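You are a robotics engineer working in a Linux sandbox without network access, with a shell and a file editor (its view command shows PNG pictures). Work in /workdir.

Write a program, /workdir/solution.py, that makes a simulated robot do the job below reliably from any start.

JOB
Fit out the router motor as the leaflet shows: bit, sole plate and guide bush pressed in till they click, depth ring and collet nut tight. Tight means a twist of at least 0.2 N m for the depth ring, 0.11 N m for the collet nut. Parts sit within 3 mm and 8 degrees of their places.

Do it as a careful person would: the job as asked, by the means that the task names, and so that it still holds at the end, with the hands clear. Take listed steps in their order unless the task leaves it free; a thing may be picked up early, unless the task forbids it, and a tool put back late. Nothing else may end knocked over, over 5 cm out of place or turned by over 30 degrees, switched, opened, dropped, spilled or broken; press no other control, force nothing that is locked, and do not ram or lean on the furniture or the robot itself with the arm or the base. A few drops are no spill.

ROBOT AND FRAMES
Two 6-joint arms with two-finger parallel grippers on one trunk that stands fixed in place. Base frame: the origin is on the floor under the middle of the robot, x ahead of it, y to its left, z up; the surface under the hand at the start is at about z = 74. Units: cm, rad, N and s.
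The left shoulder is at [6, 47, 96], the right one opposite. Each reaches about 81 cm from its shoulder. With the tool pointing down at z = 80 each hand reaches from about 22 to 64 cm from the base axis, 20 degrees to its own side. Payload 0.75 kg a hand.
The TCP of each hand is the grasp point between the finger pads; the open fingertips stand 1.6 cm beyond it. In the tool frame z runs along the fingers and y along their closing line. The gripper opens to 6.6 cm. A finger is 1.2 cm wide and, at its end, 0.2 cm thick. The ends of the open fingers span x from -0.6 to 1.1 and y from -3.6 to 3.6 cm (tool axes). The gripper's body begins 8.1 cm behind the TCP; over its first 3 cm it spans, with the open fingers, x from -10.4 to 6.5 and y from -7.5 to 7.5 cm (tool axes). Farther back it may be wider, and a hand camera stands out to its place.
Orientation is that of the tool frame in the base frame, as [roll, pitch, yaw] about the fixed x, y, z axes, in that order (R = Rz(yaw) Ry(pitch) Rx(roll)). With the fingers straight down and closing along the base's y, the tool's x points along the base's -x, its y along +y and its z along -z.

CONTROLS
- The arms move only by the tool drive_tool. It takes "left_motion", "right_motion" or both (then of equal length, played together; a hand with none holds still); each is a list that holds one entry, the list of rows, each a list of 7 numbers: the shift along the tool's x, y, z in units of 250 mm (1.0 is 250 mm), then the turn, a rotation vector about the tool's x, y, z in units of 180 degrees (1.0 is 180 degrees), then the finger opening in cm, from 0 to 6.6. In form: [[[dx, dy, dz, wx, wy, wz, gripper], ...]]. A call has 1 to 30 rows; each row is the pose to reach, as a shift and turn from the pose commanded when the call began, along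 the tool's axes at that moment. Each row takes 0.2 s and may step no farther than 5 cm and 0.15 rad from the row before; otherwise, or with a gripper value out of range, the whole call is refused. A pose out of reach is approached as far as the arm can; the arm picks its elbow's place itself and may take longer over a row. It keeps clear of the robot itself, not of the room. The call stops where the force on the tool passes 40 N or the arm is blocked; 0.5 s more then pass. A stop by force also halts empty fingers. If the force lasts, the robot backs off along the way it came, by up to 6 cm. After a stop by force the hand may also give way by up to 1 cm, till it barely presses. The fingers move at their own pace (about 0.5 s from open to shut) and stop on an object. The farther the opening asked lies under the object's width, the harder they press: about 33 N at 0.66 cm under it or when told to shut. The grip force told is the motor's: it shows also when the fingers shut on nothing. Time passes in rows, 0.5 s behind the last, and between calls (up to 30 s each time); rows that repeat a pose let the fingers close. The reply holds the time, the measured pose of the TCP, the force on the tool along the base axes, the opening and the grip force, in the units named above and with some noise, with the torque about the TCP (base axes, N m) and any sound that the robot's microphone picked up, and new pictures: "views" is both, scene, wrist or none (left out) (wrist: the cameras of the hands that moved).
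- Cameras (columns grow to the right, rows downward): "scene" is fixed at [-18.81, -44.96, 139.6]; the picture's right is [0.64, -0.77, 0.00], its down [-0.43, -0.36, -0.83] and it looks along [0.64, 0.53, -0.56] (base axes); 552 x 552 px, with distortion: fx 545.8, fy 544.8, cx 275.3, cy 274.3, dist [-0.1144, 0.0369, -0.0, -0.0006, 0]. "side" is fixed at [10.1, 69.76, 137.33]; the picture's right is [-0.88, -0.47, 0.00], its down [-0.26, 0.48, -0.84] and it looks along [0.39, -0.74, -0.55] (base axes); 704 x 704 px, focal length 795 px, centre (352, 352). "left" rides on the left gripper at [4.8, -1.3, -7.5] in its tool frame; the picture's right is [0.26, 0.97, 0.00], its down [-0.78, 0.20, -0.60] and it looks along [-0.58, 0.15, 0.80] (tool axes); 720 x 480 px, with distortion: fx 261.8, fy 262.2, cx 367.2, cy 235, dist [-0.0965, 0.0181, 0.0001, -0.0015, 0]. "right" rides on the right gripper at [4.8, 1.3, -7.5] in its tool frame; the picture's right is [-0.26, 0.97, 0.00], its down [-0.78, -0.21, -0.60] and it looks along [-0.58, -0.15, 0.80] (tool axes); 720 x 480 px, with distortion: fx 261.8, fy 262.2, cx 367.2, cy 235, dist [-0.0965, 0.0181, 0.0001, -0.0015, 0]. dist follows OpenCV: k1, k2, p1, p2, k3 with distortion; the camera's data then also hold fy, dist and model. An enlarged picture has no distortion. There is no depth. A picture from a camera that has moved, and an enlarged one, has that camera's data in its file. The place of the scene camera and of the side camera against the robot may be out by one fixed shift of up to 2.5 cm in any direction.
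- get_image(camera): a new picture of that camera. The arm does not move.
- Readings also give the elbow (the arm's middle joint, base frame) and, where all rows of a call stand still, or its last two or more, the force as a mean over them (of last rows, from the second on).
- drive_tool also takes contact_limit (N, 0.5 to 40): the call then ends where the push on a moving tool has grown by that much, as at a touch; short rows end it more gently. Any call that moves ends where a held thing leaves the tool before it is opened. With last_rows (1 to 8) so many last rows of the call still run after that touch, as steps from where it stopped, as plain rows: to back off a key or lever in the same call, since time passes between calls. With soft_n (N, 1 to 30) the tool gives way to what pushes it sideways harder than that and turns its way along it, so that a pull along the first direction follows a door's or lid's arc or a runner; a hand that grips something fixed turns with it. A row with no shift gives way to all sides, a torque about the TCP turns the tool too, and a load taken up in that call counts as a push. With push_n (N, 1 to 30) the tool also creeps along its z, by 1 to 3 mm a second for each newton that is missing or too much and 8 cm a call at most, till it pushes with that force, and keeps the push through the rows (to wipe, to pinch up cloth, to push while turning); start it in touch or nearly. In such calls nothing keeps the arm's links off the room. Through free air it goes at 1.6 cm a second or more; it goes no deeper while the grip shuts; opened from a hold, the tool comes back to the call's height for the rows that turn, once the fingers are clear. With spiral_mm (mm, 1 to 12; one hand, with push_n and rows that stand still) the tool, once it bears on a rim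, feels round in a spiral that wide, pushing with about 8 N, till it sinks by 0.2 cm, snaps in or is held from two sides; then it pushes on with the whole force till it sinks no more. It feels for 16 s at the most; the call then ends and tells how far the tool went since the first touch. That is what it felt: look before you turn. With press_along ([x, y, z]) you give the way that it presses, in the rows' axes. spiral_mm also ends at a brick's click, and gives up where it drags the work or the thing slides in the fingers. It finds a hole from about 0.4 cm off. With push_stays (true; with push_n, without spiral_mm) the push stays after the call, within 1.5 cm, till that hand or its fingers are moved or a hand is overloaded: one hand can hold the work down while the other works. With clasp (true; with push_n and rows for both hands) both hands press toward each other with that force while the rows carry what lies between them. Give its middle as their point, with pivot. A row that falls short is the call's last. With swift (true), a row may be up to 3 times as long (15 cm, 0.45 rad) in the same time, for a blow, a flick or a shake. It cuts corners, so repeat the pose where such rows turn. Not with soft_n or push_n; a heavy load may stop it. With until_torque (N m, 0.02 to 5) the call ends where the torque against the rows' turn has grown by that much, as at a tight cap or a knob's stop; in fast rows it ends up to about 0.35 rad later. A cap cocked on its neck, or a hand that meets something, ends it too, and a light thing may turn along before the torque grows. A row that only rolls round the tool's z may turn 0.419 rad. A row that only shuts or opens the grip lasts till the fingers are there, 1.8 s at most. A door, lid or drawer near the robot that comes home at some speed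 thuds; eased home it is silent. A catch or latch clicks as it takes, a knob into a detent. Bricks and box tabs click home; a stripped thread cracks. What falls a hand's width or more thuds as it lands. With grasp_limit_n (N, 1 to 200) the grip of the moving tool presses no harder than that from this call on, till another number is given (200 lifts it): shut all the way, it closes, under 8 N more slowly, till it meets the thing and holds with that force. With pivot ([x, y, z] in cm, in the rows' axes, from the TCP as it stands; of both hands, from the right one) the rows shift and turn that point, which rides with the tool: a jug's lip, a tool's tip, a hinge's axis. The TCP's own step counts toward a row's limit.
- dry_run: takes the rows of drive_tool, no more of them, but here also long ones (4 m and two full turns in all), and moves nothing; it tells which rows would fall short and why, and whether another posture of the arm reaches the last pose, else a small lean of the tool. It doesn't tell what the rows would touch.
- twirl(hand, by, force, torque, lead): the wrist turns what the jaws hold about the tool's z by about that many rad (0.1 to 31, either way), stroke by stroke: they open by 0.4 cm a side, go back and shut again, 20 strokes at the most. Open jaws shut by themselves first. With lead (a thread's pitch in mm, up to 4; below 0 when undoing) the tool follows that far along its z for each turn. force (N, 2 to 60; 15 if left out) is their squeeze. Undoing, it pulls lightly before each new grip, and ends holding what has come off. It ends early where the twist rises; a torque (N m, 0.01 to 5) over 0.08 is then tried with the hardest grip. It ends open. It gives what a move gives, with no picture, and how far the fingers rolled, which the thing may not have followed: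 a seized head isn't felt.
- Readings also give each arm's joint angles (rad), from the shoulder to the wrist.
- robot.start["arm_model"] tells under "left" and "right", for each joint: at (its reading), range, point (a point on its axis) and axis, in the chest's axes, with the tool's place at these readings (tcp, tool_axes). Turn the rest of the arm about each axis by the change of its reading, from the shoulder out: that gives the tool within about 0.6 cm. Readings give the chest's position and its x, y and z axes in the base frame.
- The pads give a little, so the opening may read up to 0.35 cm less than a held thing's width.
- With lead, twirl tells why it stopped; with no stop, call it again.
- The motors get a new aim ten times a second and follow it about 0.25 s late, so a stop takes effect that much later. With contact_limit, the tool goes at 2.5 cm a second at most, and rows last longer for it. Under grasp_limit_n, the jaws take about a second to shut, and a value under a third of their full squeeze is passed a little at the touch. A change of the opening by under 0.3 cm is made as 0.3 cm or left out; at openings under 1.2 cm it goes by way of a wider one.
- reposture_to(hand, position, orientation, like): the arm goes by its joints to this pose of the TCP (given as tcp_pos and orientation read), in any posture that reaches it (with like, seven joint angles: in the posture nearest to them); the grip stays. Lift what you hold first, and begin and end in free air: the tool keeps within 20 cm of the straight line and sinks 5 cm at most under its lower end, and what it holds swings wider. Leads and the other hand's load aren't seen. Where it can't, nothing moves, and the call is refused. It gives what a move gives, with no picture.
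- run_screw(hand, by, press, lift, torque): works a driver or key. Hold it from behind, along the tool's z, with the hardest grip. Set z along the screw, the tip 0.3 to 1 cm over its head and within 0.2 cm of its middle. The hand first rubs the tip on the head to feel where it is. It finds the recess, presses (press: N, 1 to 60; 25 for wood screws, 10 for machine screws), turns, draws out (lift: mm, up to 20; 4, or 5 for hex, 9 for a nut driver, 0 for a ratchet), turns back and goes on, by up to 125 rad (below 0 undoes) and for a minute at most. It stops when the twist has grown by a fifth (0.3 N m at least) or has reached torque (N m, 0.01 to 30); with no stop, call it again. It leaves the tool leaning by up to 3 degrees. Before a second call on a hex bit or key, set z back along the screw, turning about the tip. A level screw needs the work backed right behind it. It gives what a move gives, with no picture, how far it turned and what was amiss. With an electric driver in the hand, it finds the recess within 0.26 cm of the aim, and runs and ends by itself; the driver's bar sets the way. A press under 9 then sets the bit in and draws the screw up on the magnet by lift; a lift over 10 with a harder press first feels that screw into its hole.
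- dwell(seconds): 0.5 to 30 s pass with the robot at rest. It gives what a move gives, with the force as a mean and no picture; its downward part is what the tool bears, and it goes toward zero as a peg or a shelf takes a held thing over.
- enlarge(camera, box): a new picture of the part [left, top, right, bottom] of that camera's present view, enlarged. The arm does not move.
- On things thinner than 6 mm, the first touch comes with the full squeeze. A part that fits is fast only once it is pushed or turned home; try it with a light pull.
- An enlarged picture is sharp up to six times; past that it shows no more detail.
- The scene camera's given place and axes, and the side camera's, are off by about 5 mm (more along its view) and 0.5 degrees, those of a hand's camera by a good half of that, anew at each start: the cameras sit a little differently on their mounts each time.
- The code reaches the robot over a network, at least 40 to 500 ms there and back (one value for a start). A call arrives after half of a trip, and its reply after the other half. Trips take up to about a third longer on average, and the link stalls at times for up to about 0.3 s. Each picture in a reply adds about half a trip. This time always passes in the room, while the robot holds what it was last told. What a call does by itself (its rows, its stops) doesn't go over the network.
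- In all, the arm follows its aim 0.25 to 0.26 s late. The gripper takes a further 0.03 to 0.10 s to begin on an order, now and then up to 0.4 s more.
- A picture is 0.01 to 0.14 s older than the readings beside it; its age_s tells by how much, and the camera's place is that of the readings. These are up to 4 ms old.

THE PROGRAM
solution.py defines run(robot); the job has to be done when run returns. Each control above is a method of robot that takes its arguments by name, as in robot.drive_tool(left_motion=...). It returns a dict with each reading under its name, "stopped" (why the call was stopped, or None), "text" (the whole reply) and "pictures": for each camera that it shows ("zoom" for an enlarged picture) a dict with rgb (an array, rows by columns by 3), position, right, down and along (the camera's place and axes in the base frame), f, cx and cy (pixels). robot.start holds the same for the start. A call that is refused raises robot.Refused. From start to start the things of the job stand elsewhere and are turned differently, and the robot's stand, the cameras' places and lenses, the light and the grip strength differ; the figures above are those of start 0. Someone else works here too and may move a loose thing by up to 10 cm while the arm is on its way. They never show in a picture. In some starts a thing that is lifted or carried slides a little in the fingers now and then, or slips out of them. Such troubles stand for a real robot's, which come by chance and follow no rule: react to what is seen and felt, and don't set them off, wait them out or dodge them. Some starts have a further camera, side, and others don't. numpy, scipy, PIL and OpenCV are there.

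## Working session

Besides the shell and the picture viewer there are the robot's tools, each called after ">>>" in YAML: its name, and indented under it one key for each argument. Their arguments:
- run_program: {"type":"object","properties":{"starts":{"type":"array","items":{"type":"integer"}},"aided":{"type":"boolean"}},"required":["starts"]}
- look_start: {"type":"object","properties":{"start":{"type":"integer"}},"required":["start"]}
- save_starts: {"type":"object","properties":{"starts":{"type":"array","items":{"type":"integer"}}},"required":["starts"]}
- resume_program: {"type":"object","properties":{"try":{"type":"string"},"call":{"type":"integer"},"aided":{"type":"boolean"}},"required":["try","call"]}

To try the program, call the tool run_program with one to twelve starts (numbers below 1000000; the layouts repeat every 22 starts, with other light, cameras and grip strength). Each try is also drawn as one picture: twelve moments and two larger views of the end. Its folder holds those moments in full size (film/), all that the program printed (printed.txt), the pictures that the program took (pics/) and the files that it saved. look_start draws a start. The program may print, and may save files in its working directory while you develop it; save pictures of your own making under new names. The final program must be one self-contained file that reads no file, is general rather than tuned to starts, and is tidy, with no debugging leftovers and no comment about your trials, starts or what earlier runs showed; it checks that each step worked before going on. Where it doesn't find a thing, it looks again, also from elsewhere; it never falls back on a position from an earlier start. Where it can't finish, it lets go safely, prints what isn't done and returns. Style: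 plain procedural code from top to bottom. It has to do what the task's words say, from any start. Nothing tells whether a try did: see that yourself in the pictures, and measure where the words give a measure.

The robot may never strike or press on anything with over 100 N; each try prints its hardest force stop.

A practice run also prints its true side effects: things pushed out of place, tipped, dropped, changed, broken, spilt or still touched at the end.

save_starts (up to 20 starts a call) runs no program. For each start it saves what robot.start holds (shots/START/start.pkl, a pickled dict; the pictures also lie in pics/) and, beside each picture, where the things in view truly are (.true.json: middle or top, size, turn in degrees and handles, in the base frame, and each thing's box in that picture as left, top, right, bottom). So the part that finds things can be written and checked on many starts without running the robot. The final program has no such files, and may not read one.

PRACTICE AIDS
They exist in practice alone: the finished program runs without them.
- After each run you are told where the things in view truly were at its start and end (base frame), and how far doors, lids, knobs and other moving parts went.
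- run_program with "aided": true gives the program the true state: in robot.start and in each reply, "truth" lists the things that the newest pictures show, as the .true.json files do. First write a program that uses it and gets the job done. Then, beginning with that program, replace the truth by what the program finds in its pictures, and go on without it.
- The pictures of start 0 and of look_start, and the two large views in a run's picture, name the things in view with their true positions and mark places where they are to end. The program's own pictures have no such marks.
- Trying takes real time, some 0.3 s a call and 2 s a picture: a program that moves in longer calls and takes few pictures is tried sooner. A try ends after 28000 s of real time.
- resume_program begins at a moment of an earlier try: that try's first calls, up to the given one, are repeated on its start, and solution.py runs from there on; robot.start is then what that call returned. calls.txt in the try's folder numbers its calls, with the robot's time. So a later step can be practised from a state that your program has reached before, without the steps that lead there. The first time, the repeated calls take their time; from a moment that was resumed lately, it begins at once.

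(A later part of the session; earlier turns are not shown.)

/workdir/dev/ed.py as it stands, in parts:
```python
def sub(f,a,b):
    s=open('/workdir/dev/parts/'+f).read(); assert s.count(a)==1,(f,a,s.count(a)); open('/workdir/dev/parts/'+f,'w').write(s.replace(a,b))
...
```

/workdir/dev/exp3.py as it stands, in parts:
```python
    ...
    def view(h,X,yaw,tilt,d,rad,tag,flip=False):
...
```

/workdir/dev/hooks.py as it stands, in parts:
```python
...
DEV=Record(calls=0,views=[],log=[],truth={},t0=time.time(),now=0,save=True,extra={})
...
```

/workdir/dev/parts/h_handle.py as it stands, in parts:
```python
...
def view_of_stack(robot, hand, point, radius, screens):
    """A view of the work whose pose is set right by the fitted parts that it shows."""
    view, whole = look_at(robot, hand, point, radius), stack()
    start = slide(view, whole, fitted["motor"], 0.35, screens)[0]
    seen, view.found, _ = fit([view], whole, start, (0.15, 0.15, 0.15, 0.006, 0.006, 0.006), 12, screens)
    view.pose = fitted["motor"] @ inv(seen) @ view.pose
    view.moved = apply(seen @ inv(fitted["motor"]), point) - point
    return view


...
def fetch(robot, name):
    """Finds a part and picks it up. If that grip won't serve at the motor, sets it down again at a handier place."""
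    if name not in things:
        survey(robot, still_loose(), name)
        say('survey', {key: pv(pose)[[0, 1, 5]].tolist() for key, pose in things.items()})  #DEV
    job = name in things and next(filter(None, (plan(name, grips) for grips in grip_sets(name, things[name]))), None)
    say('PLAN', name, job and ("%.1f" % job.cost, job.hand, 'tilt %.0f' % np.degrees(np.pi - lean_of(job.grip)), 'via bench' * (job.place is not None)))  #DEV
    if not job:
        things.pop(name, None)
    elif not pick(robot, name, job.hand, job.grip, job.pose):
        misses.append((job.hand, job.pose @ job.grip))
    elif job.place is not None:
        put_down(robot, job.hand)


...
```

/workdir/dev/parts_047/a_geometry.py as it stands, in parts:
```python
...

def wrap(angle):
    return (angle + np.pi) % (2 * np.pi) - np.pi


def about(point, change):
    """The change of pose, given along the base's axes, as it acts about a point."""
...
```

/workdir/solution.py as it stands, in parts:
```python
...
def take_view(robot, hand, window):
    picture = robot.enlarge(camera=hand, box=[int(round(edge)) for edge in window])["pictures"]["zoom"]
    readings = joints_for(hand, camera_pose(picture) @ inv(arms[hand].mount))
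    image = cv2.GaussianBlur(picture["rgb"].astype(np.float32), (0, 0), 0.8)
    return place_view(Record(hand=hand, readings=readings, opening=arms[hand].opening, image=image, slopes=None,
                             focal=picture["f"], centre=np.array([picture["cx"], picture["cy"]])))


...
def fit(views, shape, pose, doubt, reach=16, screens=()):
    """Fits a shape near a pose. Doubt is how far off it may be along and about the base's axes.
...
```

```bash
cd /workdir/dev && cat parts/g_plan.py | grep -v '#DEV$'
```

```text
# ---------------------------------------------------------------- choosing grips
# The motor is beyond the reach of an upright hand, so each part is taken with the lean that its seat needs.

def touches(height, tilts, headings=(0,), pasts=(0,), creep=0.0):
    """Tool poses in a part's frame, with the fingertips' lower corner at the height and so far past the middle."""
    heading, past, tilt = grid(headings, pasts, tilts)
    return turn(Z, heading * DEG) @ shift(past + creep * (tilt - 30), 0, height) @ leaning(0, tilt * DEG) @ shift(-0.75, 0, -1.6)


def grips(height, tilts, headings=(0,), pasts=(0,)):
    """Like touches, but with the middle of the pads on the part at every tilt."""
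    return touches(height, tilts, headings, pasts, 0.018)


def pinches(heights, past, headings=(0,), tilts=range(0, 360, 15)):
    """Tool poses from all round a part's axis, with the fingertips' farther corner so far past it."""
    height, heading, tilt = grid(heights, headings, np.array(tilts) * DEG)
    across = np.sign(np.sin(tilt).round(6)) * (past - 0.6 * abs(np.cos(tilt)))
    return turn(Z, heading * DEG) @ shift(across, 0, height) @ leaning(0, tilt) @ shift(-0.1, 0, -1.6)


def by_the_ends(name, holds):
    return about(SHAPES[name].middle, turn(X, np.pi / 2)) @ holds


TILTS = (10, 20, 30, 35, 40, 45, 50, 55, 60)
# on: what a part sits on; seat: where; alike: the least turn in degrees that leaves it looking the same.
# Heights above the seat: hover, to pass over the rest; entry, where it may first catch; loose, where it is let go.
PARTS = {
    "ring": Record(on="motor", seat=(0, 0, 8.57), alike=10, width=5.9, hover=9.3, entry=5.47, loose=0.65, grips=grips(0.35, TILTS)),
    "collet": Record(on="motor", seat=(0, 0, 14.86), alike=10, width=1.2, hover=3.2, entry=1.79, loose=0.55, grips=grips(1.65, TILTS)),
    "nut": Record(on="motor", seat=(0, 0, 15.63), alike=10, width=2.65, hover=3.2, entry=1.6, loose=0.45, grips=grips(0.7, TILTS)),
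    "bit": Record(on="motor", seat=(0, 0, 14.8), alike=10, width=1.0, hover=4.4, entry=2.85, loose=0.6, grips=grips(4.7, TILTS + (65, 70))),
    "base": Record(on="motor", seat=(0, 0, 9.92), alike=360, width=5.85, hover=12.5, entry=4.12, loose=0.15,
                   grips=np.vstack([touches(3.7, range(45, 71, 5), (0, 180), (-4.1,), 0.125), grips(3.3, range(35, 71, 5), (90, -90))])),
    "shield": Record(on="base", seat=(-2.475, 0, 4.13), alike=180, width=0.3, hover=6.4, entry=4.94, loose=2.3,
                     grips=grips(3.8, TILTS + (65, 70), (90,), (0, -1.3))),
    "sole": Record(on="base", seat=(0, 0, 9.05), alike=180, width=5.82, hover=3.2, entry=0.55, loose=0.2,
                   grips=touches(0.25, TILTS, (90,), (0, -1.5))),
    "bush": Record(on="sole", seat=(0, 0, 0.4), alike=10, width=1.7, hover=3.2, entry=1.82, loose=0.1, grips=grips(0.75, TILTS)),
}
RESCUE = {    # further grips, for a part that has fallen over, and last ones, for a part that is hemmed in
    "ring": [pinches((0.35,), 0.6, (0,), range(-60, 61, 15))],
    "collet": [pinches((1.3, 2.1), 0.42), by_the_ends("collet", pinches((1.28,), 0.3, (0, 180), (90,)))],
    "nut": [pinches((1.1,), 0.85), by_the_ends("nut", pinches((1.1,), 0.5, (0, 180), (90,)))],
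    "bit": [pinches((5,), 0.35), pinches((0.8, 2.4, 5.8), 0.3)],
    "base": [PARTS["base"].grips @ turn(Z, np.pi), pinches((2.2,), 0.7, (0, 90, 180, 270)), pinches((6,), -0.8, (0, 180))],
    "shield": [np.vstack([pinches((4.1,), 0.12), pinches((3.7,), 0, (90,))]), pinches((0.7, 2.4), 0.12),
               by_the_ends("shield", pinches((0.8, 2.4, 4), 0.12))],
    "sole": [pinches((0.12, 0.65), 0.6, (90,)), *(shift(y=y) @ pinches((0.12, 0.65), 0.6, (90,)) for y in (-2.5, 2.5))],
    "bush": [pinches((1.0,), 0.5, (0,), range(-75, 76, 15)), pinches((0.45,), 0.6, (0,), range(105, 256, 15))]}
SCREWED = {    # the thread's pitch, the twist (N m) that shows it has come home, and the grips for turning
    "ring": Record(pitch=0.3, twist=0.5, grips=grips(0.3, range(30, 61, 5), pasts=(0.35,))),
    "nut": Record(pitch=0.125, twist=0.3, grips=grips(0.5, range(30, 61, 5), pasts=(0.35,)))}
PRESSED = {    # the height of the face that is pressed, and the opening of the fingers for it
    "bit": Record(face=6.4, opening=0.0), "sole": Record(face=0.77, opening=3.6), "bush": Record(face=0.39, opening=2.05)}
AT_BENCH = ((0.2, 0), (0, 2.5), (0, 6), (3, 0))    # how far up and how far back the tool goes from a grip on the bench


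def seat_of(name):
    return fitted[PARTS[name].on] @ frame(PARTS[name].seat)


def upright(pose):
    return lean_of(pose) < 0.5


def width_of(name, holds):
    """How wide the part is between the fingers."""
    whole = (name == "shield") | (abs(holds[..., Z, Y]) > 0.7) | (name == "bush") & (holds[..., Z, Z] > 0.2)
    return np.where(whole, np.ptp(holds[..., :3, Y] @ SHAPES[name].corners.T, axis=-1), PARTS[name].width)


def gape(width):
    return np.minimum(OPEN, width + 1.6)


def grip_sets(name, pose):
    """The usual grips for a part in this pose, and all grips in which the hand keeps clear of it."""
    further, spheres = np.vstack(RESCUE[name]), np.vstack([hand_spheres(hand) for hand in HANDS])
    points = apply(further, spheres[:, :3] + np.multiply.outer(gape(width_of(name, further)), spheres[:, 4:] * (0, 0.5, 0)))
    clear = (distances(SHAPES[name], points.reshape(-1, 3)).reshape(len(further), -1) - spheres[:, 3]).min(1) > 0.1
    usual = np.arange(len(further)) < (0 if upright(pose) else len(RESCUE[name][0]))
    return [np.vstack([PARTS[name].grips, further[chosen]]) for chosen in (clear & usual, clear)]


def effort(hand, tools, ways, openings, name, worth=True):
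    """What it costs to work on the named part from each tool pose: strain, nearness and past misses. Infinite if it can't be done."""
    costs, good = np.full(tools.shape[:-2], np.inf), worth & (tools[..., 2, Z] < -0.2)
    q = joints_for(hand, np.stack([shift(z=up) @ tools[good] @ shift(z=-back) for up, back in ways], 1))
    good[good] = within = reachable(q).all(1)
    if good.any():
        openings = np.repeat(np.broadcast_to(openings, good.shape)[good], len(ways))
        gaps = room(hand, q[within].reshape(-1, 6), openings, (name,), alone=True).reshape(-1, len(ways)).min(1)
        costs[good] = strain(q[within]).mean(1) + np.where(gaps > 0.1, 2 * np.maximum(1.2 - gaps, 0) ** 2, np.inf)
    for tool in (tool for missed_by, tool in misses if missed_by == hand):
        costs += 4 * np.exp(-norm((tools - tool)[..., :3, 2:] * (4, 0.3), axis=(-2, -1)) ** 2)
    return costs


def best_turns(hand, name, poses, holds, ways, openings):
    """For each pose of a part and each way to hold it: the least effort, and the pose turned about its axis to suit that."""
    turns = ROUND[::PARTS[name].alike // 10]
    tools = poses[..., None, None, :, :] @ turns[:, None] @ holds
    slopes = abs(tools[..., 2, Y])
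    costs = effort(hand, tools, ways, openings, name, slopes < slopes.min(-2, keepdims=True) + 0.08)
    return costs.min(-2), poses[..., None, :, :] @ turns[costs.argmin(-2)]


def picking(hand, name, poses, holds):
    return best_turns(hand, name, poses, holds, AT_BENCH, gape(width_of(name, holds)))


def fitting(hand, name, holds):
    part = PARTS[name]
    costs, seats = best_turns(hand, name, seat_of(name), holds, ((part.loose, 0), (part.hover, 0), (part.loose, 3)), width_of(name, holds) + 0.3)
    off_centre = norm((holds @ shift(0.75, 0, 1.6))[:, :2, 3], axis=1)
    steep = np.maximum(-holds[:, 2, 2] - np.cos(35 * DEG), 0)
    return costs + 0.5 * np.maximum(off_centre - 0.6, 0) + 4 * steep, seats


def free_places(name, posture):
    """Places on the bench with room for the part and the hand, the handiest first."""
    places = shift(*grid(np.arange(30, 60, 2.0), np.arange(-36, 40, 2.0)), bench_height())
    gaps = np.minimum(bench.clear[cell_at(spot(places))], room_for(spot(places)[:, None] + (0, 0, 0.5), 0.0, (name,)))
    gaps -= norm(apply(posture, SHAPES[name].corners)[:, :2], axis=1).max()
    costs = np.where(gaps > 1, np.hypot(places[:, 0, 3] - 42, abs(places[:, 1, 3]) - 18) - 3 * np.minimum(gaps, 4), np.inf)
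    chosen = []
    while len(chosen) < 10 and np.isfinite(costs.min()):
        chosen.append(places[costs.argmin()])
        costs[norm(spot(places) - spot(chosen[-1]), axis=1) < 7] = np.inf
    return chosen


def best_place(name, holds):
    """Where to set a part down so that it can be taken anew: upright if that can be done, else on its side.

    Holds gives, for each hand, the ways to hold it and their costs. Returns cost, hand, index of the hold and pose.
    """
    best, least = (np.inf, None, None, None), min(costs.min() for _, costs in holds.values())
    for posture in [np.eye(4)] * (name != "bit") + [posture for posture in FALLEN[name] if abs(posture[2, 2]) < 0.6]:
        grips = grip_sets(name, posture)[0]
        fits = {hand: fitting(hand, name, grips)[0] for hand in HANDS}
        for count, place in enumerate(free_places(name, posture) if np.isfinite(least) and best[0] > least + 12 else ()):
            poses, later = place @ headed(name, [posture]), fits
            if not upright(posture) and name not in IN_BLOCK:
                later = {hand: np.minimum(fits[hand], 4 + picking(hand, name, place @ headed(name, [np.eye(4)]), grips)[0].min(0)) for hand in HANDS}
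            onward = np.min([picking(hand, name, poses, grips)[0] + later[hand] for hand in HANDS], (0, 2))
            for hand, (ways, costs) in holds.items():
                efforts, turned = picking(hand, name, poses, ways)
                totals = costs + efforts + np.minimum(onward, 50)[:, None]
                index = np.unravel_index(totals.argmin(), totals.shape)
                if totals[index] < best[0]:
                    best = totals[index], hand, index[1], turned[index]
            if best[0] < least + min(costs.min() for costs in later.values()) + 0.7 + 0.3 * count:
                break
    return best


def plan(name, grips):
    """Chooses hand and grip for a part. Where no grip serves both bench and motor, also a place to set it down in between."""
    picks = {hand: picking(hand, name, things[name], grips) for hand in HANDS}
    totals = {hand: picks[hand][0] + fitting(hand, name, grips)[0] for hand in HANDS}
    hand = min(HANDS, key=lambda hand: totals[hand].min())
    cost, hold, place = totals[hand].min(), totals[hand].argmin(), None
    bother = 8 if name in IN_BLOCK else 2
    if cost > bother + 2:
        detour = best_place(name, {hand: (grips, picks[hand][0] + bother) for hand in HANDS})
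        if detour[0] < cost:
            cost, hand, hold, place = detour
    return Record(cost=cost, hand=hand, grip=grips[hold], pose=picks[hand][1][hold], place=place) if np.isfinite(cost) else None
```

```bash
cd /workdir/dev && python - <<'E'
from ed import sub
sub('a_geometry.py','''def wrap(angle):
    return (angle + np.pi) % (2 * np.pi) - np.pi


''','')
sub('g_plan.py','Record(cost=cost, hand=hand,','Record(hand=hand,')
sub('h_handle.py','''job and ("%.1f" % job.cost, job.hand,''','''job and (job.hand,''')
sub('h_handle.py','''    seen, view.found, _ = fit([view], whole, start, (0.15, 0.15, 0.15, 0.006, 0.006, 0.006), 12, screens)
''','''    seen = fit([view], whole, start, (0.15, 0.15, 0.15, 0.006, 0.006, 0.006), 12, screens)[0]
    view.found = 0  #DEV
''')
E
python build.py final && python -c "
import ast;ast.parse(open('/workdir/solution.py').read())" && cd /workdir && python -c "import solution; print('ok')" && grep -n '"job\|job\.' solution.py; wc -l solution.py; cp solution.py dev/final_050.py
```

```text
ok
1578:    elif not pick(robot, name, job.hand, job.grip, job.pose):
1579:        misses.append((job.hand, job.pose @ job.grip))
1580:    elif job.place is not None:
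1581:        put_down(robot, job.hand)
1626 solution.py
```

>>> run_program:
  starts: [167,168,169,170,171,172,173,174,175,176,177,178]

```text
start 167: the program ran to its end; ended at 1683 s after 1224 calls; force stops 0; side effects: none; picture: runs/050_start167/film.png
truly, at the start (base frame, cm): collet middle [52.3, 12.9, 75.3], turned -55.0 degrees; router base middle [43.4, 20.1, 78.8], turned -21.0 degrees; chip shield middle [52.7, -24.6, 76.9], turned 4.0 degrees; depth ring middle [55.2, 36.1, 74.7], turned 11.0 degrees; collet nut middle [36.8, 5.0, 75.1], turned 156.0 degrees; template bit middle [52.3, -19.6, 77.6], turned -86.0 degrees; sole plate middle [58.8, 22.4, 75.8], turned -60.0 degrees; guide bush middle [37.9, -21.0, 74.7], turned -3.0 degrees; sole rest middle [58.8, 22.4, 74.7], turned -60.0 degrees; collet block middle [52.3, -19.6, 74.9], turned -86.0 degrees
truly, at the end (base frame, cm): collet middle [52.5, 4.0, 90.1], turned -16.0 degrees; router base middle [52.5, 4.0, 88.7], turned -89.0 degrees; chip shield middle [50.0, 3.9, 90.5], turned 90.0 degrees; depth ring middle [52.5, 4.0, 83.2], turned 64.0 degrees; collet nut middle [52.5, 4.0, 90.7], turned 146.0 degrees; template bit middle [52.5, 4.0, 92.0], turned -2.0 degrees; sole plate middle [52.5, 4.0, 93.4], turned -89.0 degrees; guide bush middle [52.5, 4.0, 94.0], turned -62.0 degrees; collet block middle [52.2, -19.7, 74.9], turned -86.0 degrees; sole rest middle [58.8, 22.4, 74.7], turned -60.0 degrees
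The router is fitted out.

start 168: the program ran to its end; ended at 1637 s after 1154 calls; force stops 0; side effects: none; picture: runs/050_start168/film.png
truly, at the start (base frame, cm): collet middle [35.2, -6.8, 75.3], turned 59.0 degrees; router base middle [34.5, 17.6, 78.8], turned -104.0 degrees; chip shield middle [47.6, -22.7, 76.9], turned 26.0 degrees; depth ring middle [30.4, 28.8, 74.7], turned 107.0 degrees; collet nut middle [28.8, 3.0, 75.1], turned -142.0 degrees; template bit middle [45.4, -18.2, 77.6], turned -64.0 degrees; sole plate middle [43.9, 32.0, 75.8], turned -55.0 degrees; guide bush middle [32.7, -16.2, 74.7], turned -141.0 degrees; sole rest middle [43.9, 32.0, 74.7], turned -55.0 degrees; collet block middle [45.4, -18.2, 74.9], turned -64.0 degrees; leaflet middle [66.8, 8.9, 87.3], turned -95.0 degrees
truly, at the end (base frame, cm): collet middle [47.5, 4.0, 90.1], turned 146.0 degrees; router base middle [47.5, 3.9, 88.7], turned -89.0 degrees; chip shield middle [45.0, 3.9, 90.5], turned 90.0 degrees; depth ring middle [47.5, 4.0, 83.2], turned 136.0 degrees; collet nut middle [47.5, 4.0, 90.7], turned 34.0 degrees; template bit middle [47.5, 4.0, 92.0], turned -95.0 degrees; sole plate middle [47.5, 3.9, 93.4], turned -89.0 degrees; guide bush middle [47.5, 3.9, 94.0], turned -147.0 degrees; sole rest middle [43.9, 32.0, 74.7], turned -55.0 degrees; collet block middle [45.4, -18.3, 74.9], turned -64.0 degrees
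The router is fitted out.

start 169: the program ran to its end; ended at 1511 s after 1075 calls; force stops 0; side effects: none; picture: runs/050_start169/film.png
truly, at the start (base frame, cm): collet middle [47.5, 21.3, 75.3], turned -10.0 degrees; router base middle [33.5, 45.2, 78.8], turned -138.0 degrees; chip shield middle [43.2, -19.4, 76.9], turned 17.0 degrees; depth ring middle [37.4, 26.7, 74.7], turned -124.0 degrees; collet nut middle [49.5, 25.5, 75.1], turned -55.0 degrees; template bit middle [41.7, -14.6, 77.6], turned -73.0 degrees; sole plate middle [49.6, 38.5, 75.8], turned -123.0 degrees; guide bush middle [30.5, -8.0, 74.7], turned 112.0 degrees; collet block middle [41.7, -14.6, 74.9], turned -73.0 degrees; sole rest middle [49.6, 38.5, 74.7], turned -123.0 degrees; leaflet middle [63.5, 8.5, 87.3], turned -92.0 degrees
truly, at the end (base frame, cm): collet middle [42.5, 9.0, 90.1], turned 108.0 degrees; router base middle [42.5, 9.0, 88.7], turned -90.0 degrees; chip shield middle [40.0, 9.0, 90.5], turned 90.0 degrees; depth ring middle [42.5, 9.0, 83.2], turned 86.0 degrees; collet nut middle [42.5, 9.0, 90.7], turned -35.0 degrees; template bit middle [42.5, 9.0, 92.0], turned -1.0 degrees; sole plate middle [42.5, 9.0, 93.4], turned -90.0 degrees; guide bush middle [42.5, 9.0, 94.0], turned 142.0 degrees; sole rest middle [49.6, 38.5, 74.7], turned -123.0 degrees; collet block middle [41.6, -14.5, 74.9], turned -73.0 degrees; scrap tray middle [44.0, -59.5, 75.2], turned -90.0 degrees
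The router is fitted out.

start 170: the program ran to its end; ended at 1649 s after 1079 calls; force stops 0; side effects: none; picture: runs/050_start170/film.png
truly, at the start (base frame, cm): collet middle [33.6, -17.7, 75.3], turned -76.0 degrees; router base middle [32.4, 0.4, 78.8], turned 20.0 degrees; chip shield middle [50.5, -24.4, 76.9], turned -1.0 degrees; depth ring middle [39.7, 17.4, 74.7], turned 118.0 degrees; collet nut middle [29.5, -11.9, 75.1], turned -9.0 degrees; template bit middle [50.6, -19.3, 77.6], turned -91.0 degrees; sole plate middle [49.5, 19.2, 75.8], turned -100.0 degrees; guide bush middle [41.0, -17.3, 74.7], turned -146.0 degrees; sole rest middle [49.5, 19.2, 74.7], turned -100.0 degrees; collet block middle [50.6, -19.3, 74.9], turned -91.0 degrees; leaflet middle [67.1, 0.8, 87.3], turned -95.0 degrees
truly, at the end (base frame, cm): collet middle [47.5, -0.9, 90.1], turned -165.0 degrees; router base middle [47.5, -1.0, 88.7], turned -90.0 degrees; chip shield middle [45.0, -0.9, 90.5], turned 90.0 degrees; depth ring middle [47.5, -1.0, 83.2], turned 139.0 degrees; collet nut middle [47.5, -1.0, 90.7], turned -131.0 degrees; template bit middle [47.5, -1.0, 92.0], turned -61.0 degrees; sole plate middle [47.5, -1.0, 93.4], turned -91.0 degrees; guide bush middle [47.5, -1.0, 94.0], turned -97.0 degrees; sole rest middle [49.5, 19.2, 74.7], turned -100.0 degrees; collet block middle [50.5, -19.5, 74.9], turned -91.0 degrees
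truly, parts that move: door lever turns from 0 (shut) to 40 (open) degrees: -0 at the start, -0 to -0 on the way, -0 at the end
The router is fitted out.

start 171: the program ran to its end; ended at 1883 s after 1294 calls; force stops 0; side effects: none; picture: runs/050_start171/film.png
truly, at the start (base frame, cm): collet middle [46.3, 15.8, 75.3], turned 8.0 degrees; router base middle [33.4, -0.4, 78.8], turned 46.0 degrees; chip shield middle [49.1, -25.2, 76.9], turned 20.0 degrees; depth ring middle [41.6, 22.2, 74.7], turned -90.0 degrees; collet nut middle [40.7, -36.4, 75.1], turned -33.0 degrees; template bit middle [47.4, -20.5, 77.6], turned -70.0 degrees; sole plate middle [54.0, 25.1, 75.8], turned -89.0 degrees; guide bush middle [33.7, -30.1, 74.7], turned 70.0 degrees; collet block middle [47.4, -20.5, 74.9], turned -70.0 degrees; leaflet middle [65.9, -2.8, 87.3], turned -89.0 degrees
truly, at the end (base frame, cm): collet middle [47.5, -1.0, 90.1], turned 20.0 degrees; router base middle [47.5, -1.0, 88.7], turned -90.0 degrees; chip shield middle [45.0, -1.1, 90.5], turned 91.0 degrees; depth ring middle [47.5, -1.0, 83.2], turned -156.0 degrees; collet nut middle [47.5, -1.0, 90.7], turned 22.0 degrees; template bit middle [47.5, -1.0, 92.0], turned -113.0 degrees; sole plate middle [47.5, -1.0, 93.4], turned -90.0 degrees; guide bush middle [47.5, -1.0, 94.0], turned 25.0 degrees; collet block middle [47.4, -20.8, 74.9], turned -71.0 degrees; sole rest middle [54.0, 25.1, 74.7], turned -89.0 degrees
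truly, parts that move: door lever turns from 0 (shut) to 40 (open) degrees: -0 at the start, -0 to -0 on the way, -0 at the end
The router is fitted out.

start 172: the program ran to its end; ended at 1511 s after 1143 calls; force stops 0; side effects: none; picture: runs/050_start172/film.png
truly, at the start (base frame, cm): collet middle [29.3, -4.2, 75.3], turned -59.0 degrees; router base middle [52.2, 21.1, 78.8], turned 98.0 degrees; chip shield middle [51.5, -18.5, 76.9], turned -2.0 degrees; depth ring middle [35.2, 19.0, 74.7], turned -69.0 degrees; collet nut middle [37.4, -5.2, 75.1], turned -131.0 degrees; template bit middle [51.7, -13.5, 77.6], turned -92.0 degrees; sole plate middle [36.7, 29.8, 75.8], turned -71.0 degrees; guide bush middle [32.3, 3.9, 74.7], turned 145.0 degrees; sole rest middle [36.7, 29.8, 74.7], turned -71.0 degrees; collet block middle [51.7, -13.5, 74.9], turned -92.0 degrees; leaflet middle [68.0, 1.4, 87.3], turned -89.0 degrees
truly, at the end (base frame, cm): collet middle [47.5, 4.0, 90.1], turned 71.0 degrees; router base middle [47.5, 4.0, 88.7], turned -89.0 degrees; chip shield middle [45.0, 4.0, 90.5], turned 91.0 degrees; depth ring middle [47.5, 4.0, 83.2], turned -75.0 degrees; collet nut middle [47.5, 4.0, 90.7], turned -113.0 degrees; template bit middle [47.5, 4.0, 92.0], turned -39.0 degrees; sole plate middle [47.5, 4.0, 93.4], turned -90.0 degrees; guide bush middle [47.5, 4.0, 94.0], turned 64.0 degrees; sole rest middle [36.7, 29.8, 74.7], turned -71.0 degrees; collet block middle [51.7, -13.3, 74.9], turned -92.0 degrees
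The router is fitted out.

start 173: the program ran to its end; ended at 1290 s after 1023 calls; force stops 0; side effects: none; picture: runs/050_start173/film.png
truly, at the start (base frame, cm): collet middle [32.1, -22.9, 75.3], turned 15.0 degrees; router base middle [38.3, 20.6, 78.8], turned -102.0 degrees; chip shield middle [51.7, -32.4, 76.9], turned 8.0 degrees; depth ring middle [32.3, -11.1, 74.7], turned -160.0 degrees; collet nut middle [36.7, 8.6, 75.1], turned 33.0 degrees; template bit middle [51.0, -27.5, 77.6], turned -82.0 degrees; sole plate middle [58.6, 25.4, 75.8], turned -89.0 degrees; guide bush middle [35.5, 3.0, 74.7], turned 74.0 degrees; collet block middle [51.0, -27.5, 74.9], turned -82.0 degrees
truly, at the end (base frame, cm): collet middle [47.5, -6.0, 90.1], turned -18.0 degrees; router base middle [47.5, -5.9, 88.7], turned -90.0 degrees; chip shield middle [45.0, -6.0, 90.5], turned 90.0 degrees; depth ring middle [47.5, -6.0, 83.2], turned -102.0 degrees; collet nut middle [47.5, -6.0, 90.7], turned -51.0 degrees; template bit middle [47.5, -6.0, 92.0], turned -141.0 degrees; sole plate middle [47.5, -5.9, 93.4], turned -90.0 degrees; guide bush middle [47.5, -5.9, 94.0], turned 32.0 degrees; collet block middle [51.0, -27.5, 74.9], turned -82.0 degrees; sole rest middle [58.6, 25.4, 74.7], turned -89.0 degrees
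truly, parts that move: door lever turns from 0 (shut) to 40 (open) degrees: -0 at the start, -0 to -0 on the way, -0 at the end
The router is fitted out.

start 174: the program ran to its end; ended at 1315 s after 1036 calls; force stops 0; side effects: none; picture: runs/050_start174/film.png
truly, at the start (base frame, cm): collet middle [74.2, -30.8, 75.3], turned 79.0 degrees; router base middle [47.0, 14.9, 78.8], turned -57.0 degrees; chip shield middle [53.3, -24.5, 76.9], turned -4.0 degrees; depth ring middle [41.4, -6.7, 74.7], turned -17.0 degrees; collet nut middle [34.9, -6.4, 75.1], turned -93.0 degrees; template bit middle [53.7, -19.5, 77.6], turned -94.0 degrees; sole plate middle [54.9, 27.2, 75.8], turned -115.0 degrees; guide bush middle [48.4, -32.1, 74.7], turned -168.0 degrees; collet block middle [53.7, -19.5, 74.9], turned -94.0 degrees
truly, at the end (base frame, cm): collet middle [52.5, -1.0, 90.1], turned 107.0 degrees; router base middle [52.5, -1.0, 88.7], turned -89.0 degrees; chip shield middle [50.1, -1.0, 90.5], turned 91.0 degrees; depth ring middle [52.5, -1.0, 83.2], turned -42.0 degrees; collet nut middle [52.5, -1.0, 90.7], turned -73.0 degrees; template bit middle [52.5, -1.0, 92.0], turned -39.0 degrees; sole plate middle [52.5, -1.0, 93.4], turned -90.0 degrees; guide bush middle [52.5, -1.0, 94.0], turned -78.0 degrees; sole rest middle [54.9, 27.2, 74.7], turned -115.0 degrees; collet block middle [53.6, -19.5, 74.9], turned -94.0 degrees
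The router is fitted out.

start 175: the program ran to its end; ended at 2170 s after 1563 calls; force stops 0; side effects: none; picture: runs/050_start175/film.png
truly, at the start (base frame, cm): collet middle [34.7, -32.1, 75.3], turned -49.0 degrees; router base middle [41.9, 16.4, 78.8], turned 114.0 degrees; chip shield middle [53.6, -34.0, 76.9], turned 1.0 degrees; depth ring middle [39.5, 5.0, 74.7], turned -65.0 degrees; collet nut middle [36.6, -27.8, 75.1], turned 54.0 degrees; template bit middle [53.5, -29.0, 77.6], turned -89.0 degrees; sole plate middle [52.6, 15.6, 75.8], turned -98.0 degrees; guide bush middle [42.3, -8.1, 74.7], turned 25.0 degrees; sole rest middle [52.6, 15.6, 74.7], turned -98.0 degrees
truly, at the end (base frame, cm): collet middle [52.5, -6.0, 90.1], turned -71.0 degrees; router base middle [52.6, -6.0, 88.7], turned -90.0 degrees; chip shield middle [50.1, -6.0, 90.5], turned 90.0 degrees; depth ring middle [52.5, -6.0, 83.2], turned -89.0 degrees; collet nut middle [52.5, -6.0, 90.7], turned 24.0 degrees; template bit middle [52.5, -6.0, 92.0], turned -112.0 degrees; sole plate middle [52.6, -6.0, 93.4], turned -91.0 degrees; guide bush middle [40.1, -10.1, 75.1], turned -170.0 degrees; collet block middle [53.4, -29.0, 74.9], turned -89.0 degrees; sole rest middle [52.6, 15.6, 74.7], turned -98.0 degrees
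truly, parts that move: door lever turns from 0 (shut) to 40 (open) degrees: -0 at the start, -0 to -0 on the way, -0 at the end
Not done: bush

start 176: the program ran to its end; ended at 1450 s after 1042 calls; force stops 0; side effects: none; picture: runs/050_start176/film.png
truly, at the start (base frame, cm): collet middle [40.4, -30.8, 75.3], turned -179.0 degrees; router base middle [31.2, 23.5, 78.8], turned 74.0 degrees; chip shield middle [47.0, -24.8, 76.9], turned -3.0 degrees; depth ring middle [32.5, -0.5, 74.7], turned 117.0 degrees; collet nut middle [33.2, -14.2, 75.1], turned -5.0 degrees; template bit middle [47.2, -19.7, 77.6], turned -93.0 degrees; sole plate middle [47.4, 30.1, 75.8], turned -51.0 degrees; guide bush middle [31.4, -26.1, 74.7], turned -121.0 degrees; sole rest middle [47.4, 30.1, 74.7], turned -51.0 degrees; collet block middle [47.2, -19.7, 74.9], turned -93.0 degrees; leaflet middle [67.1, 4.9, 87.3], turned -96.0 degrees
truly, at the end (base frame, cm): collet middle [47.5, -1.0, 90.1], turned 126.0 degrees; router base middle [47.5, -1.0, 88.7], turned -91.0 degrees; chip shield middle [45.0, -0.9, 90.5], turned 89.0 degrees; depth ring middle [47.5, -1.0, 83.2], turned -158.0 degrees; collet nut middle [47.5, -1.0, 90.7], turned -107.0 degrees; template bit middle [47.5, -1.0, 92.0], turned -41.0 degrees; sole plate middle [47.5, -1.0, 93.4], turned -90.0 degrees; guide bush middle [47.5, -1.0, 94.0], turned -169.0 degrees; sole rest middle [47.4, 30.1, 74.7], turned -51.0 degrees; collet block middle [47.1, -19.7, 74.9], turned -93.0 degrees
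The router is fitted out.

start 177: the program ran to its end; ended at 1327 s after 983 calls; force stops 0; side effects: none; picture: runs/050_start177/film.png
truly, at the start (base frame, cm): collet middle [32.6, -4.8, 75.3], turned -22.0 degrees; router base middle [38.8, 28.1, 78.8], turned 55.0 degrees; chip shield middle [50.6, -16.8, 76.9], turned -3.0 degrees; depth ring middle [41.6, -8.2, 74.7], turned -176.0 degrees; collet nut middle [32.5, 13.2, 75.1], turned -135.0 degrees; template bit middle [50.9, -11.7, 77.6], turned -93.0 degrees; sole plate middle [57.1, 39.5, 75.8], turned -91.0 degrees; guide bush middle [34.4, 7.6, 74.7], turned -168.0 degrees; collet block middle [50.9, -11.7, 74.9], turned -93.0 degrees
truly, at the end (base frame, cm): collet middle [47.5, 9.0, 90.1], turned -31.0 degrees; router base middle [47.6, 9.0, 88.7], turned -90.0 degrees; chip shield middle [45.1, 8.9, 90.5], turned 90.0 degrees; depth ring middle [47.5, 9.0, 83.2], turned 130.0 degrees; collet nut middle [47.5, 9.0, 90.7], turned -164.0 degrees; template bit middle [47.5, 9.0, 92.0], turned -140.0 degrees; sole plate middle [47.6, 9.0, 93.4], turned -89.0 degrees; guide bush middle [47.6, 9.0, 94.0], turned 154.0 degrees; sole rest middle [57.1, 39.5, 74.7], turned -91.0 degrees; collet block middle [51.0, -11.8, 74.9], turned -94.0 degrees; scrap tray middle [49.0, -59.5, 75.2], turned -90.0 degrees
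The router is fitted out.

start 178: the program ran to its end; ended at 1381 s after 1047 calls; force stops 0; side effects: none; picture: runs/050_start178/film.png
truly, at the start (base frame, cm): collet middle [30.4, -3.4, 75.3], turned -26.0 degrees; router base middle [66.5, 28.8, 78.8], turned -117.0 degrees; chip shield middle [36.8, -27.0, 76.9], turned -11.0 degrees; depth ring middle [49.2, 15.3, 74.7], turned 114.0 degrees; collet nut middle [46.7, -15.1, 75.1], turned -36.0 degrees; template bit middle [37.8, -22.1, 77.6], turned -101.0 degrees; sole plate middle [50.2, 32.1, 75.8], turned -65.0 degrees; guide bush middle [33.2, -9.7, 74.7], turned 0.0 degrees; collet block middle [37.8, -22.1, 74.9], turned -101.0 degrees; sole rest middle [50.2, 32.1, 74.7], turned -65.0 degrees
truly, at the end (base frame, cm): collet middle [47.5, -1.0, 90.1], turned 5.0 degrees; router base middle [47.5, -1.0, 88.7], turned -90.0 degrees; chip shield middle [45.0, -1.0, 90.5], turned 90.0 degrees; depth ring middle [47.5, -1.0, 83.2], turned 76.0 degrees; collet nut middle [47.5, -1.0, 90.7], turned -80.0 degrees; template bit middle [47.5, -1.0, 92.0], turned -39.0 degrees; sole plate middle [47.5, -1.0, 93.4], turned -90.0 degrees; guide bush middle [47.5, -1.0, 94.0], turned 0.0 degrees; collet block middle [37.6, -22.2, 74.9], turned -101.0 degrees; sole rest middle [50.2, 32.1, 74.7], turned -65.0 degrees
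The router is fitted out.
```

View /workdir/runs/050_start175/film.png

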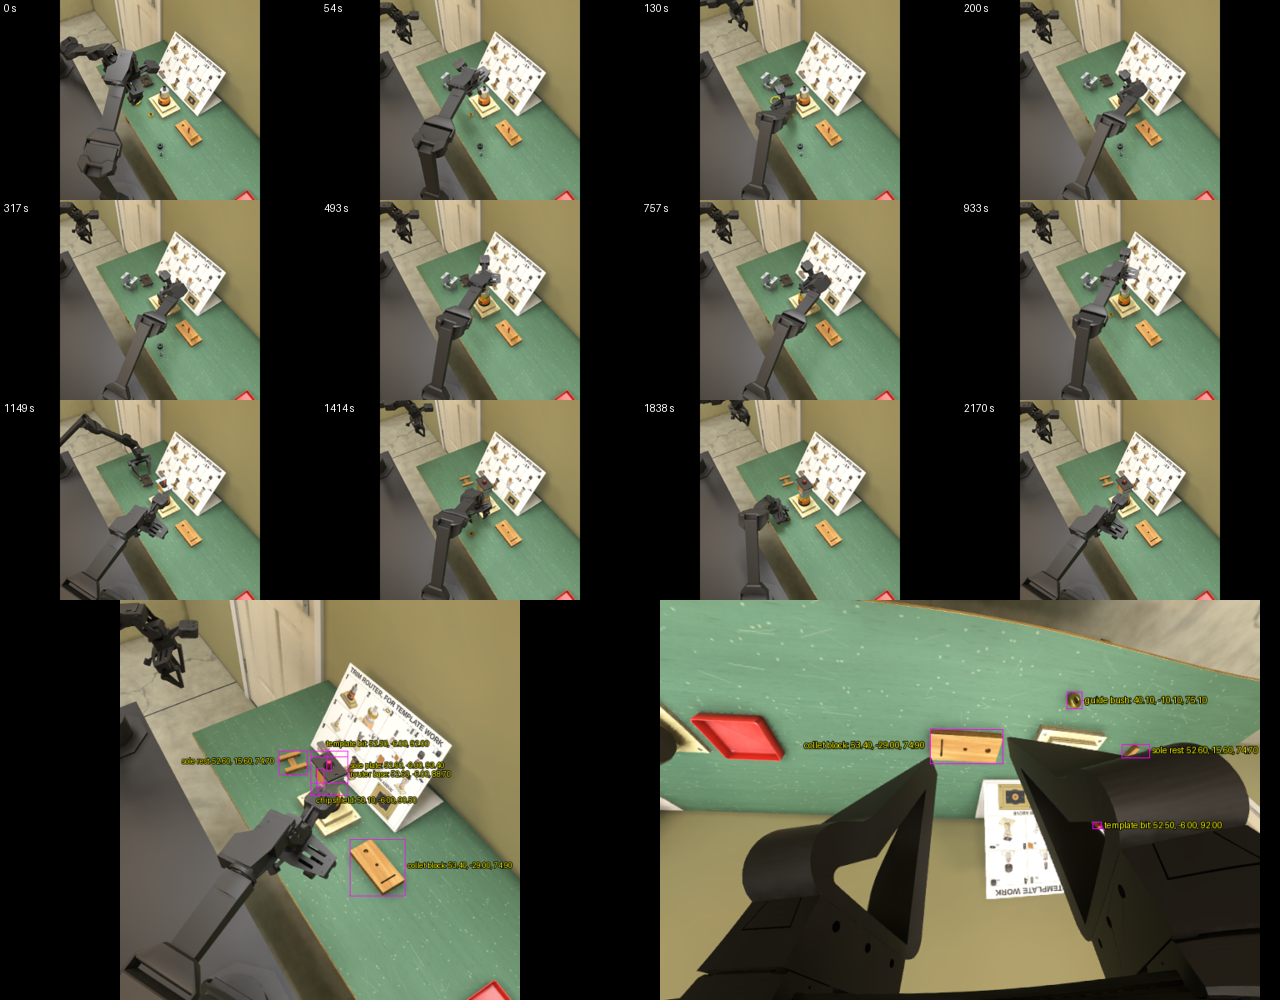

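```bash
cd /workdir; ls runs/050_start175 runs/050_start175/pics | head -20; ls runs/050_start175/pics | wc -l; grep -n -i "thud\|left the tool\|snap\|click" runs/050_start175/calls.txt | cut -c1-220 | head -30; head -c 1500 runs/050_start175/calls.txt; cat dev/full.py; cat dev/hooks.py
```

```text
runs/050_start175:
calls.txt
film
film.png
pics
printed.txt
solution.py

runs/050_start175/pics:
000_left.json
000_left.png
000_right.json
000_right.png
000_scene.json
000_scene.png
000_side.json
000_side.png
006_zoom.json
006_zoom.png
007_zoom.json
606
1 0.8 s reposture_to
2 1.6 s reposture_to
3 4.1 s drive_tool
4 7.2 s drive_tool
5 7.2 s enlarge
6 7.4 s enlarge
7 7.7 s enlarge
8 13.0 s drive_tool
9 13.1 s enlarge
10 18.0 s drive_tool
11 18.1 s enlarge
12 22.6 s drive_tool
13 22.8 s enlarge
14 28.0 s drive_tool
15 28.1 s enlarge
16 31.7 s drive_tool
17 31.8 s enlarge
18 36.4 s drive_tool
19 36.5 s enlarge
20 41.4 s drive_tool
21 44.1 s drive_tool
22 44.2 s enlarge
23 44.4 s enlarge
24 44.7 s enlarge
25 48.8 s drive_tool
26 48.9 s enlarge
27 54.4 s drive_tool
28 54.5 s enlarge
29 58.5 s drive_tool
30 58.6 s enlarge
31 64.6 s drive_tool
32 64.7 s enlarge
33 69.1 s drive_tool
34 69.2 s enlarge
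35 74.6 s drive_tool
36 74.7 s enlarge
37 79.8 s drive_tool
38 79.9 s enlarge
39 80.0 s enlarge
40 82.6 s drive_tool
41 82.7 s enlarge
42 82.8 s enlarge
43 86.8 s drive_tool
44 86.8 s enlarge
45 87.0 s enlarge
46 89.5 s drive_tool
47 89.6 s enlarge
48 89.7 s enlarge
49 92.2 s drive_tool
50 92.2 s enlarge
51 92.4 s enlarge
52 96.3 s drive_tool
53 96.4 s enlarge
54 96.5 s enlarge
55 98.9 s drive_tool
56 101.4 s drive_tool
57 101.4 s enlarge
58 101.6 s enlarge
59 104.1 s drive_tool
60 104.2 s enlarge
61 104.3 s enlarge
62 108.5 s drive_tool
63 108.6 s enlarge
64 108.7 s enlarge
65 111.4 s drive_tool
66 111.5 s enlarge
67 111.6 s enlarge
68 114.1 s drive_tool
69 114.2 s enlarge
70 114.3 s enlarge
71 118.2 s drive_tool
72 118.3 s enlarge
73 118.4 s enlarge
74 130.2 s drive_tool
75 130.2 s enlarge
76 132.1 s drive_tool
77 132.2 s enlarge
78 13def experiment(robot): _run(robot)
import pickle,time,base64,zlib,copy,re,traceback
np.set_printoptions(suppress=True,precision=3,linewidth=220)
DEV=Record(calls=0,views=[],log=[],truth={},t0=time.time(),now=0,save=True,extra={})
class Spy:
    def __init__(s,robot): s.robot=robot; s.start=robot.start; s.Refused=robot.Refused
    def __getattr__(s,k):
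        f=getattr(s.robot,k)
        def g(**kw):
            DEV.calls+=1; r=f(**kw); DEV.now=r.get('time',DEV.now); DEV.last=r
            for t in (r.get('truth') or []): DEV.truth[t['name']]=t
            extra=[l for l in r.get('text','').split('\n') if not re.match(r'(time|left_|right_|chest|stops so far|left joints|right joints)',l)]
            if k!='enlarge' and k!='get_image' and (extra or r.get('stopped')): say('!!',k,extra)
            return r
        return g
LOG=open('log.txt','w')
def say(*a): print('[%d t=%.0f]'%(DEV.calls,DEV.now),*a,file=LOG,flush=True)
def pv(T): v=vector_of(T); return np.r_[v[:3].round(2),np.degrees(v[3:]).round(1)]
_take_view=take_view
def take_view(robot,hand,window):
    v=_take_view(robot,hand,window); v.call=DEV.calls; v.index=len(DEV.views); DEV.views.append(v)
    if len(DEV.views)>12: old=DEV.views[-13]; DEV.views[-13]=pack(old)
    return v
def pack(v):
    if isinstance(v,dict): return v
    d={k:x for k,x in vars(v).items() if k not in('image','slopes','cache')}
    d['png']=cv2.imencode('.jpg',np.clip(v.image+.5,0,255).astype(np.uint8),[cv2.IMWRITE_JPEG_QUALITY,97,cv2.IMWRITE_JPEG_SAMPLING_FACTOR,cv2.IMWRITE_JPEG_SAMPLING_FACTOR_444])[1]; return d
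def checkpoint(tag):
    pickle.dump(dict(arms=arms,things=things,fitted=fitted,clicks=clicks,calls=DEV.calls,clear=None if bench.clear is None else np.minimum(bench.clear*10,255).astype(np.uint8),ends=bench.ends,surveys=bench.surveys,extra=DEV.extra),open('state_%s.pkl'%tag,'wb')); say('checkpoint',tag)
def restore(robot):
    s=pickle.loads(zlib.decompress(base64.b64decode(STATE))); arms.update(s['arms']); things.update(s['things']); fitted.update(s['fitted']); DEV.calls=s['calls']; bench.clear=None if s['clear'] is None else s['clear']/10; DEV.extra=s['extra']; bench.ends=s.get('ends'); bench.surveys=s.get('surveys',1); clicks.extend(s.get('clicks',[]))
    for a in arms.values():
        if not hasattr(a,'sag'): a.sag,a.drag=SAG,DRAG
    things['trunk']=np.eye(4)
    if 'left_tcp_pos' in robot.start: note(robot.start)
def dump():
    pickle.dump(dict(views=[pack(v) for v in DEV.views],log=DEV.log,arms=arms,things=things,fitted=fitted),open('dump.pkl','wb'))
_run=globals().get('run')
def run(robot):
    robot=Spy(robot)
    try:
        if STATE: restore(robot)
        experiment(robot)
    except Exception: traceback.print_exc(file=__import__('sys').stdout)
    finally: dump(); say('end, real %.0f s'%(time.time()-DEV.t0))
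_send=send
def send(robot,hand,commands,**o):
    a=arms[hand]; q0=a.q-a.offset; t0=DEV.now
    r=_send(robot,hand,commands,**o)
    DEV.log.append(dict(kind='send',hand=hand,q0=q0,cmd=joints_for(hand,np.array(commands)),q=a.q-a.offset,force=a.force,torque=a.torque,t0=t0,t=DEV.now,call=DEV.calls,tag=DEV.extra.get('tag'),opening=a.opening))
    return r
def resync(robot,calls):
    DEV.calls=calls; note(robot.dwell(seconds=0.5))
    for h in HANDS: take_command(robot,h)
def twist_about(hand):
    a=arms[hand]; return a.torque[2]+np.cross(spot(tool_at(hand))-spot(fitted['motor']),a.force)[2]/100
def true(robot,name,cam='scene'):
    robot.get_image(camera=cam); t=DEV.truth.get(name); return (t['centre'],t['yaw']) if t else None
def finish(robot,names):
    for name in names:
        ok=fit_part(robot,name); say('FIT',name,ok)
        if not ok: break
    for h in HANDS: park(robot,h)
```

```bash
cd /workdir && awk '$2>1200' runs/050_start175/calls.txt | awk '{k=$4; if(k!=p){printf "%s%s@%s(%s)", (NR>1?" x" n "; ":""), substr(k,1,5), $1, $2; n=0} n++; p=k}' | cut -c1-9000; echo; ls runs/050_start175/pics | tail -4
```

```text
drive@902(1200.3) x26; repos@928(1223.9) x1; enlar@929(1224.0) x1; drive@930(1225.9) x2; enlar@932(1231.6) x1; drive@933(1233.5) x1; enlar@934(1233.6) x1; drive@935(1235.5) x13; enlar@948(1247.7) x1; drive@949(1251.5) x1; repos@950(1252.3) x1; drive@951(1253.9) x2; enlar@953(1256.9) x2; drive@955(1259.5) x1; enlar@956(1259.6) x2; drive@958(1263.7) x1; enlar@959(1263.8) x2; drive@961(1266.4) x1; enlar@962(1266.5) x2; drive@964(1269.1) x1; enlar@965(1269.2) x2; drive@967(1273.3) x1; enlar@968(1273.4) x2; drive@970(1276.2) x2; enlar@972(1279.2) x2; drive@974(1281.9) x1; enlar@975(1281.9) x2; drive@977(1286.0) x1; enlar@978(1286.1) x2; drive@980(1288.8)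 x1; enlar@981(1288.9) x2; drive@983(1291.5) x1; enlar@984(1291.5) x2; drive@986(1295.6) x1; enlar@987(1295.7) x2; drive@989(1305.9) x1; enlar@990(1306.0) x1; drive@991(1310.7) x1; enlar@992(1310.7) x1; drive@993(1322.2) x2; enlar@995(1327.4) x1; drive@996(1329.3) x1; enlar@997(1329.4) x1; drive@998(1331.3) x12; enlar@1010(1342.5) x1; drive@1011(1351.0) x1; repos@1012(1351.8) x1; drive@1013(1354.5) x3; enlar@1016(1359.7) x2; drive@1018(1362.4) x1; enlar@1019(1362.6) x2; drive@1021(1366.7) x1; enlar@1022(1366.8) x2; drive@1024(1369.4) x1; enlar@1025(1369.6) x2; drive@1027(1372.3) x1; enlar@1028(1372.3) x2; drive@1030(1376.4) x1; enlar@1031(1376.5) x2; drive@1033(1378.8) x2; enlar@1035(1381.6) x2; drive@1037(1384.2) x1; enlar@1038(1384.3) x2; drive@1040(1388.4) x1; enlar@1041(1388.5) x2; drive@1043(1391.1) x1; enlar@1044(1391.2) x2; drive@1046(1393.8) x1; enlar@1047(1393.9) x2; drive@1049(1398.0) x1; enlar@1050(1398.0) x2; drive@1052(1407.7) x1; enlar@1053(1407.8) x1; drive@1054(1413.8) x1; enlar@1055(1413.9) x1; drive@1056(1419.8) x1; enlar@1057(1419.9) x1; drive@1058(1425.2) x1; enlar@1059(1425.3) x1; drive@1060(1428.3) x1; enlar@1061(1428.4) x1; drive@1062(1433.1) x1; enlar@1063(1433.2) x1; drive@1064(1437.4) x1; enlar@1065(1437.5) x1; drive@1066(1441.8) x2; enlar@1068(1446.0) x2; drive@1070(1448.7) x1; enlar@1071(1448.8) x2; drive@1073(1452.8) x1; enlar@1074(1452.9) x2; drive@1076(1455.5) x1; enlar@1077(1455.6) x2; drive@1079(1458.2) x1; enlar@1080(1458.3) x2; drive@1082(1462.4) x1; enlar@1083(1462.4) x2; drive@1085(1464.9) x2; enlar@1087(1467.5) x2; drive@1089(1470.2) x1; enlar@1090(1470.2) x2; drive@1092(1474.3) x1; enlar@1093(1474.4) x2; drive@1095(1477.0) x1; enlar@1096(1477.1) x2; drive@1098(1479.8) x1; enlar@1099(1479.9) x2; drive@1101(1483.9) x1; enlar@1102(1484.0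) x2; drive@1104(1494.9) x1; enlar@1105(1495.0) x1; drive@1106(1500.4) x1; enlar@1107(1500.5) x1; drive@1108(1505.9) x1; enlar@1109(1506.0) x1; drive@1110(1509.8) x1; enlar@1111(1509.9) x1; drive@1112(1523.3) x2; enlar@1114(1526.0) x1; drive@1115(1527.9) x1; enlar@1116(1527.9) x1; drive@1117(1529.8) x12; enlar@1129(1541.3) x1; drive@1130(1552.6) x2; enlar@1132(1553.5) x1; drive@1133(1555.2) x31; enlar@1164(1598.4) x1; drive@1165(1600.3) x1; enlar@1166(1600.4) x1; drive@1167(1602.3) x10; enlar@1177(1612.0) x1; drive@1178(1617.9) x1; enlar@1179(1618.0) x1; drive@1180(1619.7) x18; enlar@1198(1648.0) x1; drive@1199(1649.9) x1; enlar@1200(1649.9) x1; drive@1201(1651.8) x13; repos@1214(1664.8) x1; drive@1215(1666.7) x4; enlar@1219(1675.2) x2; drive@1221(1677.9) x1; enlar@1222(1678.0) x2; drive@1224(1682.2) x1; enlar@1225(1682.3) x2; drive@1227(1685.0) x1; enlar@1228(1685.1) x2; drive@1230(1687.9) x1; enlar@1231(1688.0) x2; drive@1233(1692.2) x1; enlar@1234(1692.2) x2; drive@1236(1695.1) x2; enlar@1238(1698.1) x2; drive@1240(1700.8) x1; enlar@1241(1700.9) x2; drive@1243(1705.2) x1; enlar@1244(1705.3) x2; drive@1246(1707.9) x1; enlar@1247(1708.0) x2; drive@1249(1710.7) x1; enlar@1250(1710.8) x2; drive@1252(1714.8) x1; enlar@1253(1714.9) x2; drive@1255(1725.6) x1; enlar@1256(1725.7) x1; drive@1257(1729.8) x1; enlar@1258(1729.8) x1; drive@1259(1743.5) x2; enlar@1261(1745.7) x1; drive@1262(1747.6) x1; enlar@1263(1747.7) x1; drive@1264(1749.6) x11; enlar@1275(1760.2) x1; drive@1276(1768.3) x1; enlar@1277(1768.4) x1; drive@1278(1770.1) x20; enlar@1298(1805.5) x1; drive@1299(1807.4) x1; enlar@1300(1807.5) x1; drive@1301(1809.4) x10; enlar@1311(1819.1) x1; drive@1312(1825.8) x1; enlar@1313(1825.8) x1; drive@1314(1827.6) x21; enlar@1335(1858.0) x1; drive@1336(1859.9) x1; enlar@1337(1860.0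) x1; drive@1338(1861.9) x10; enlar@1348(1871.6) x1; drive@1349(1878.0) x1; enlar@1350(1878.1) x1; drive@1351(1879.8) x20; enlar@1371(1909.4) x1; drive@1372(1911.3) x1; enlar@1373(1911.4) x1; drive@1374(1913.2) x11; enlar@1385(1923.7) x1; drive@1386(1929.9) x1; enlar@1387(1930.0) x1; drive@1388(1931.7) x22; enlar@1410(1963.3) x1; drive@1411(1965.2) x1; enlar@1412(1965.3) x1; drive@1413(1967.2) x10; enlar@1423(1976.9) x1; drive@1424(1983.2) x1; enlar@1425(1983.3) x1; drive@1426(1985.0) x24; enlar@1450(2018.0) x1; drive@1451(2019.8) x1; enlar@1452(2019.9) x1; drive@1453(2021.8) x11; enlar@1464(2032.3) x1; drive@1465(2038.4) x1; enlar@1466(2038.5) x1; drive@1467(2040.2) x20; enlar@1487(2069.6) x1; drive@1488(2071.6) x1; enlar@1489(2071.6) x1; drive@1490(2073.3) x9; enlar@1499(2082.3) x1; drive@1500(2088.0) x1; enlar@1501(2088.1) x1; drive@1502(2089.8) x22; enlar@1524(2120.3) x1; drive@1525(2122.3) x1; enlar@1526(2122.3) x1; drive@1527(2124.0) x12; enlar@1539(2135.3) x1; drive@1540(2141.4) x1; enlar@1541(2141.5) x1; drive@1542(2143.2)

991_zoom.json
991_zoom.png
993_zoom.json
993_zoom.png
```

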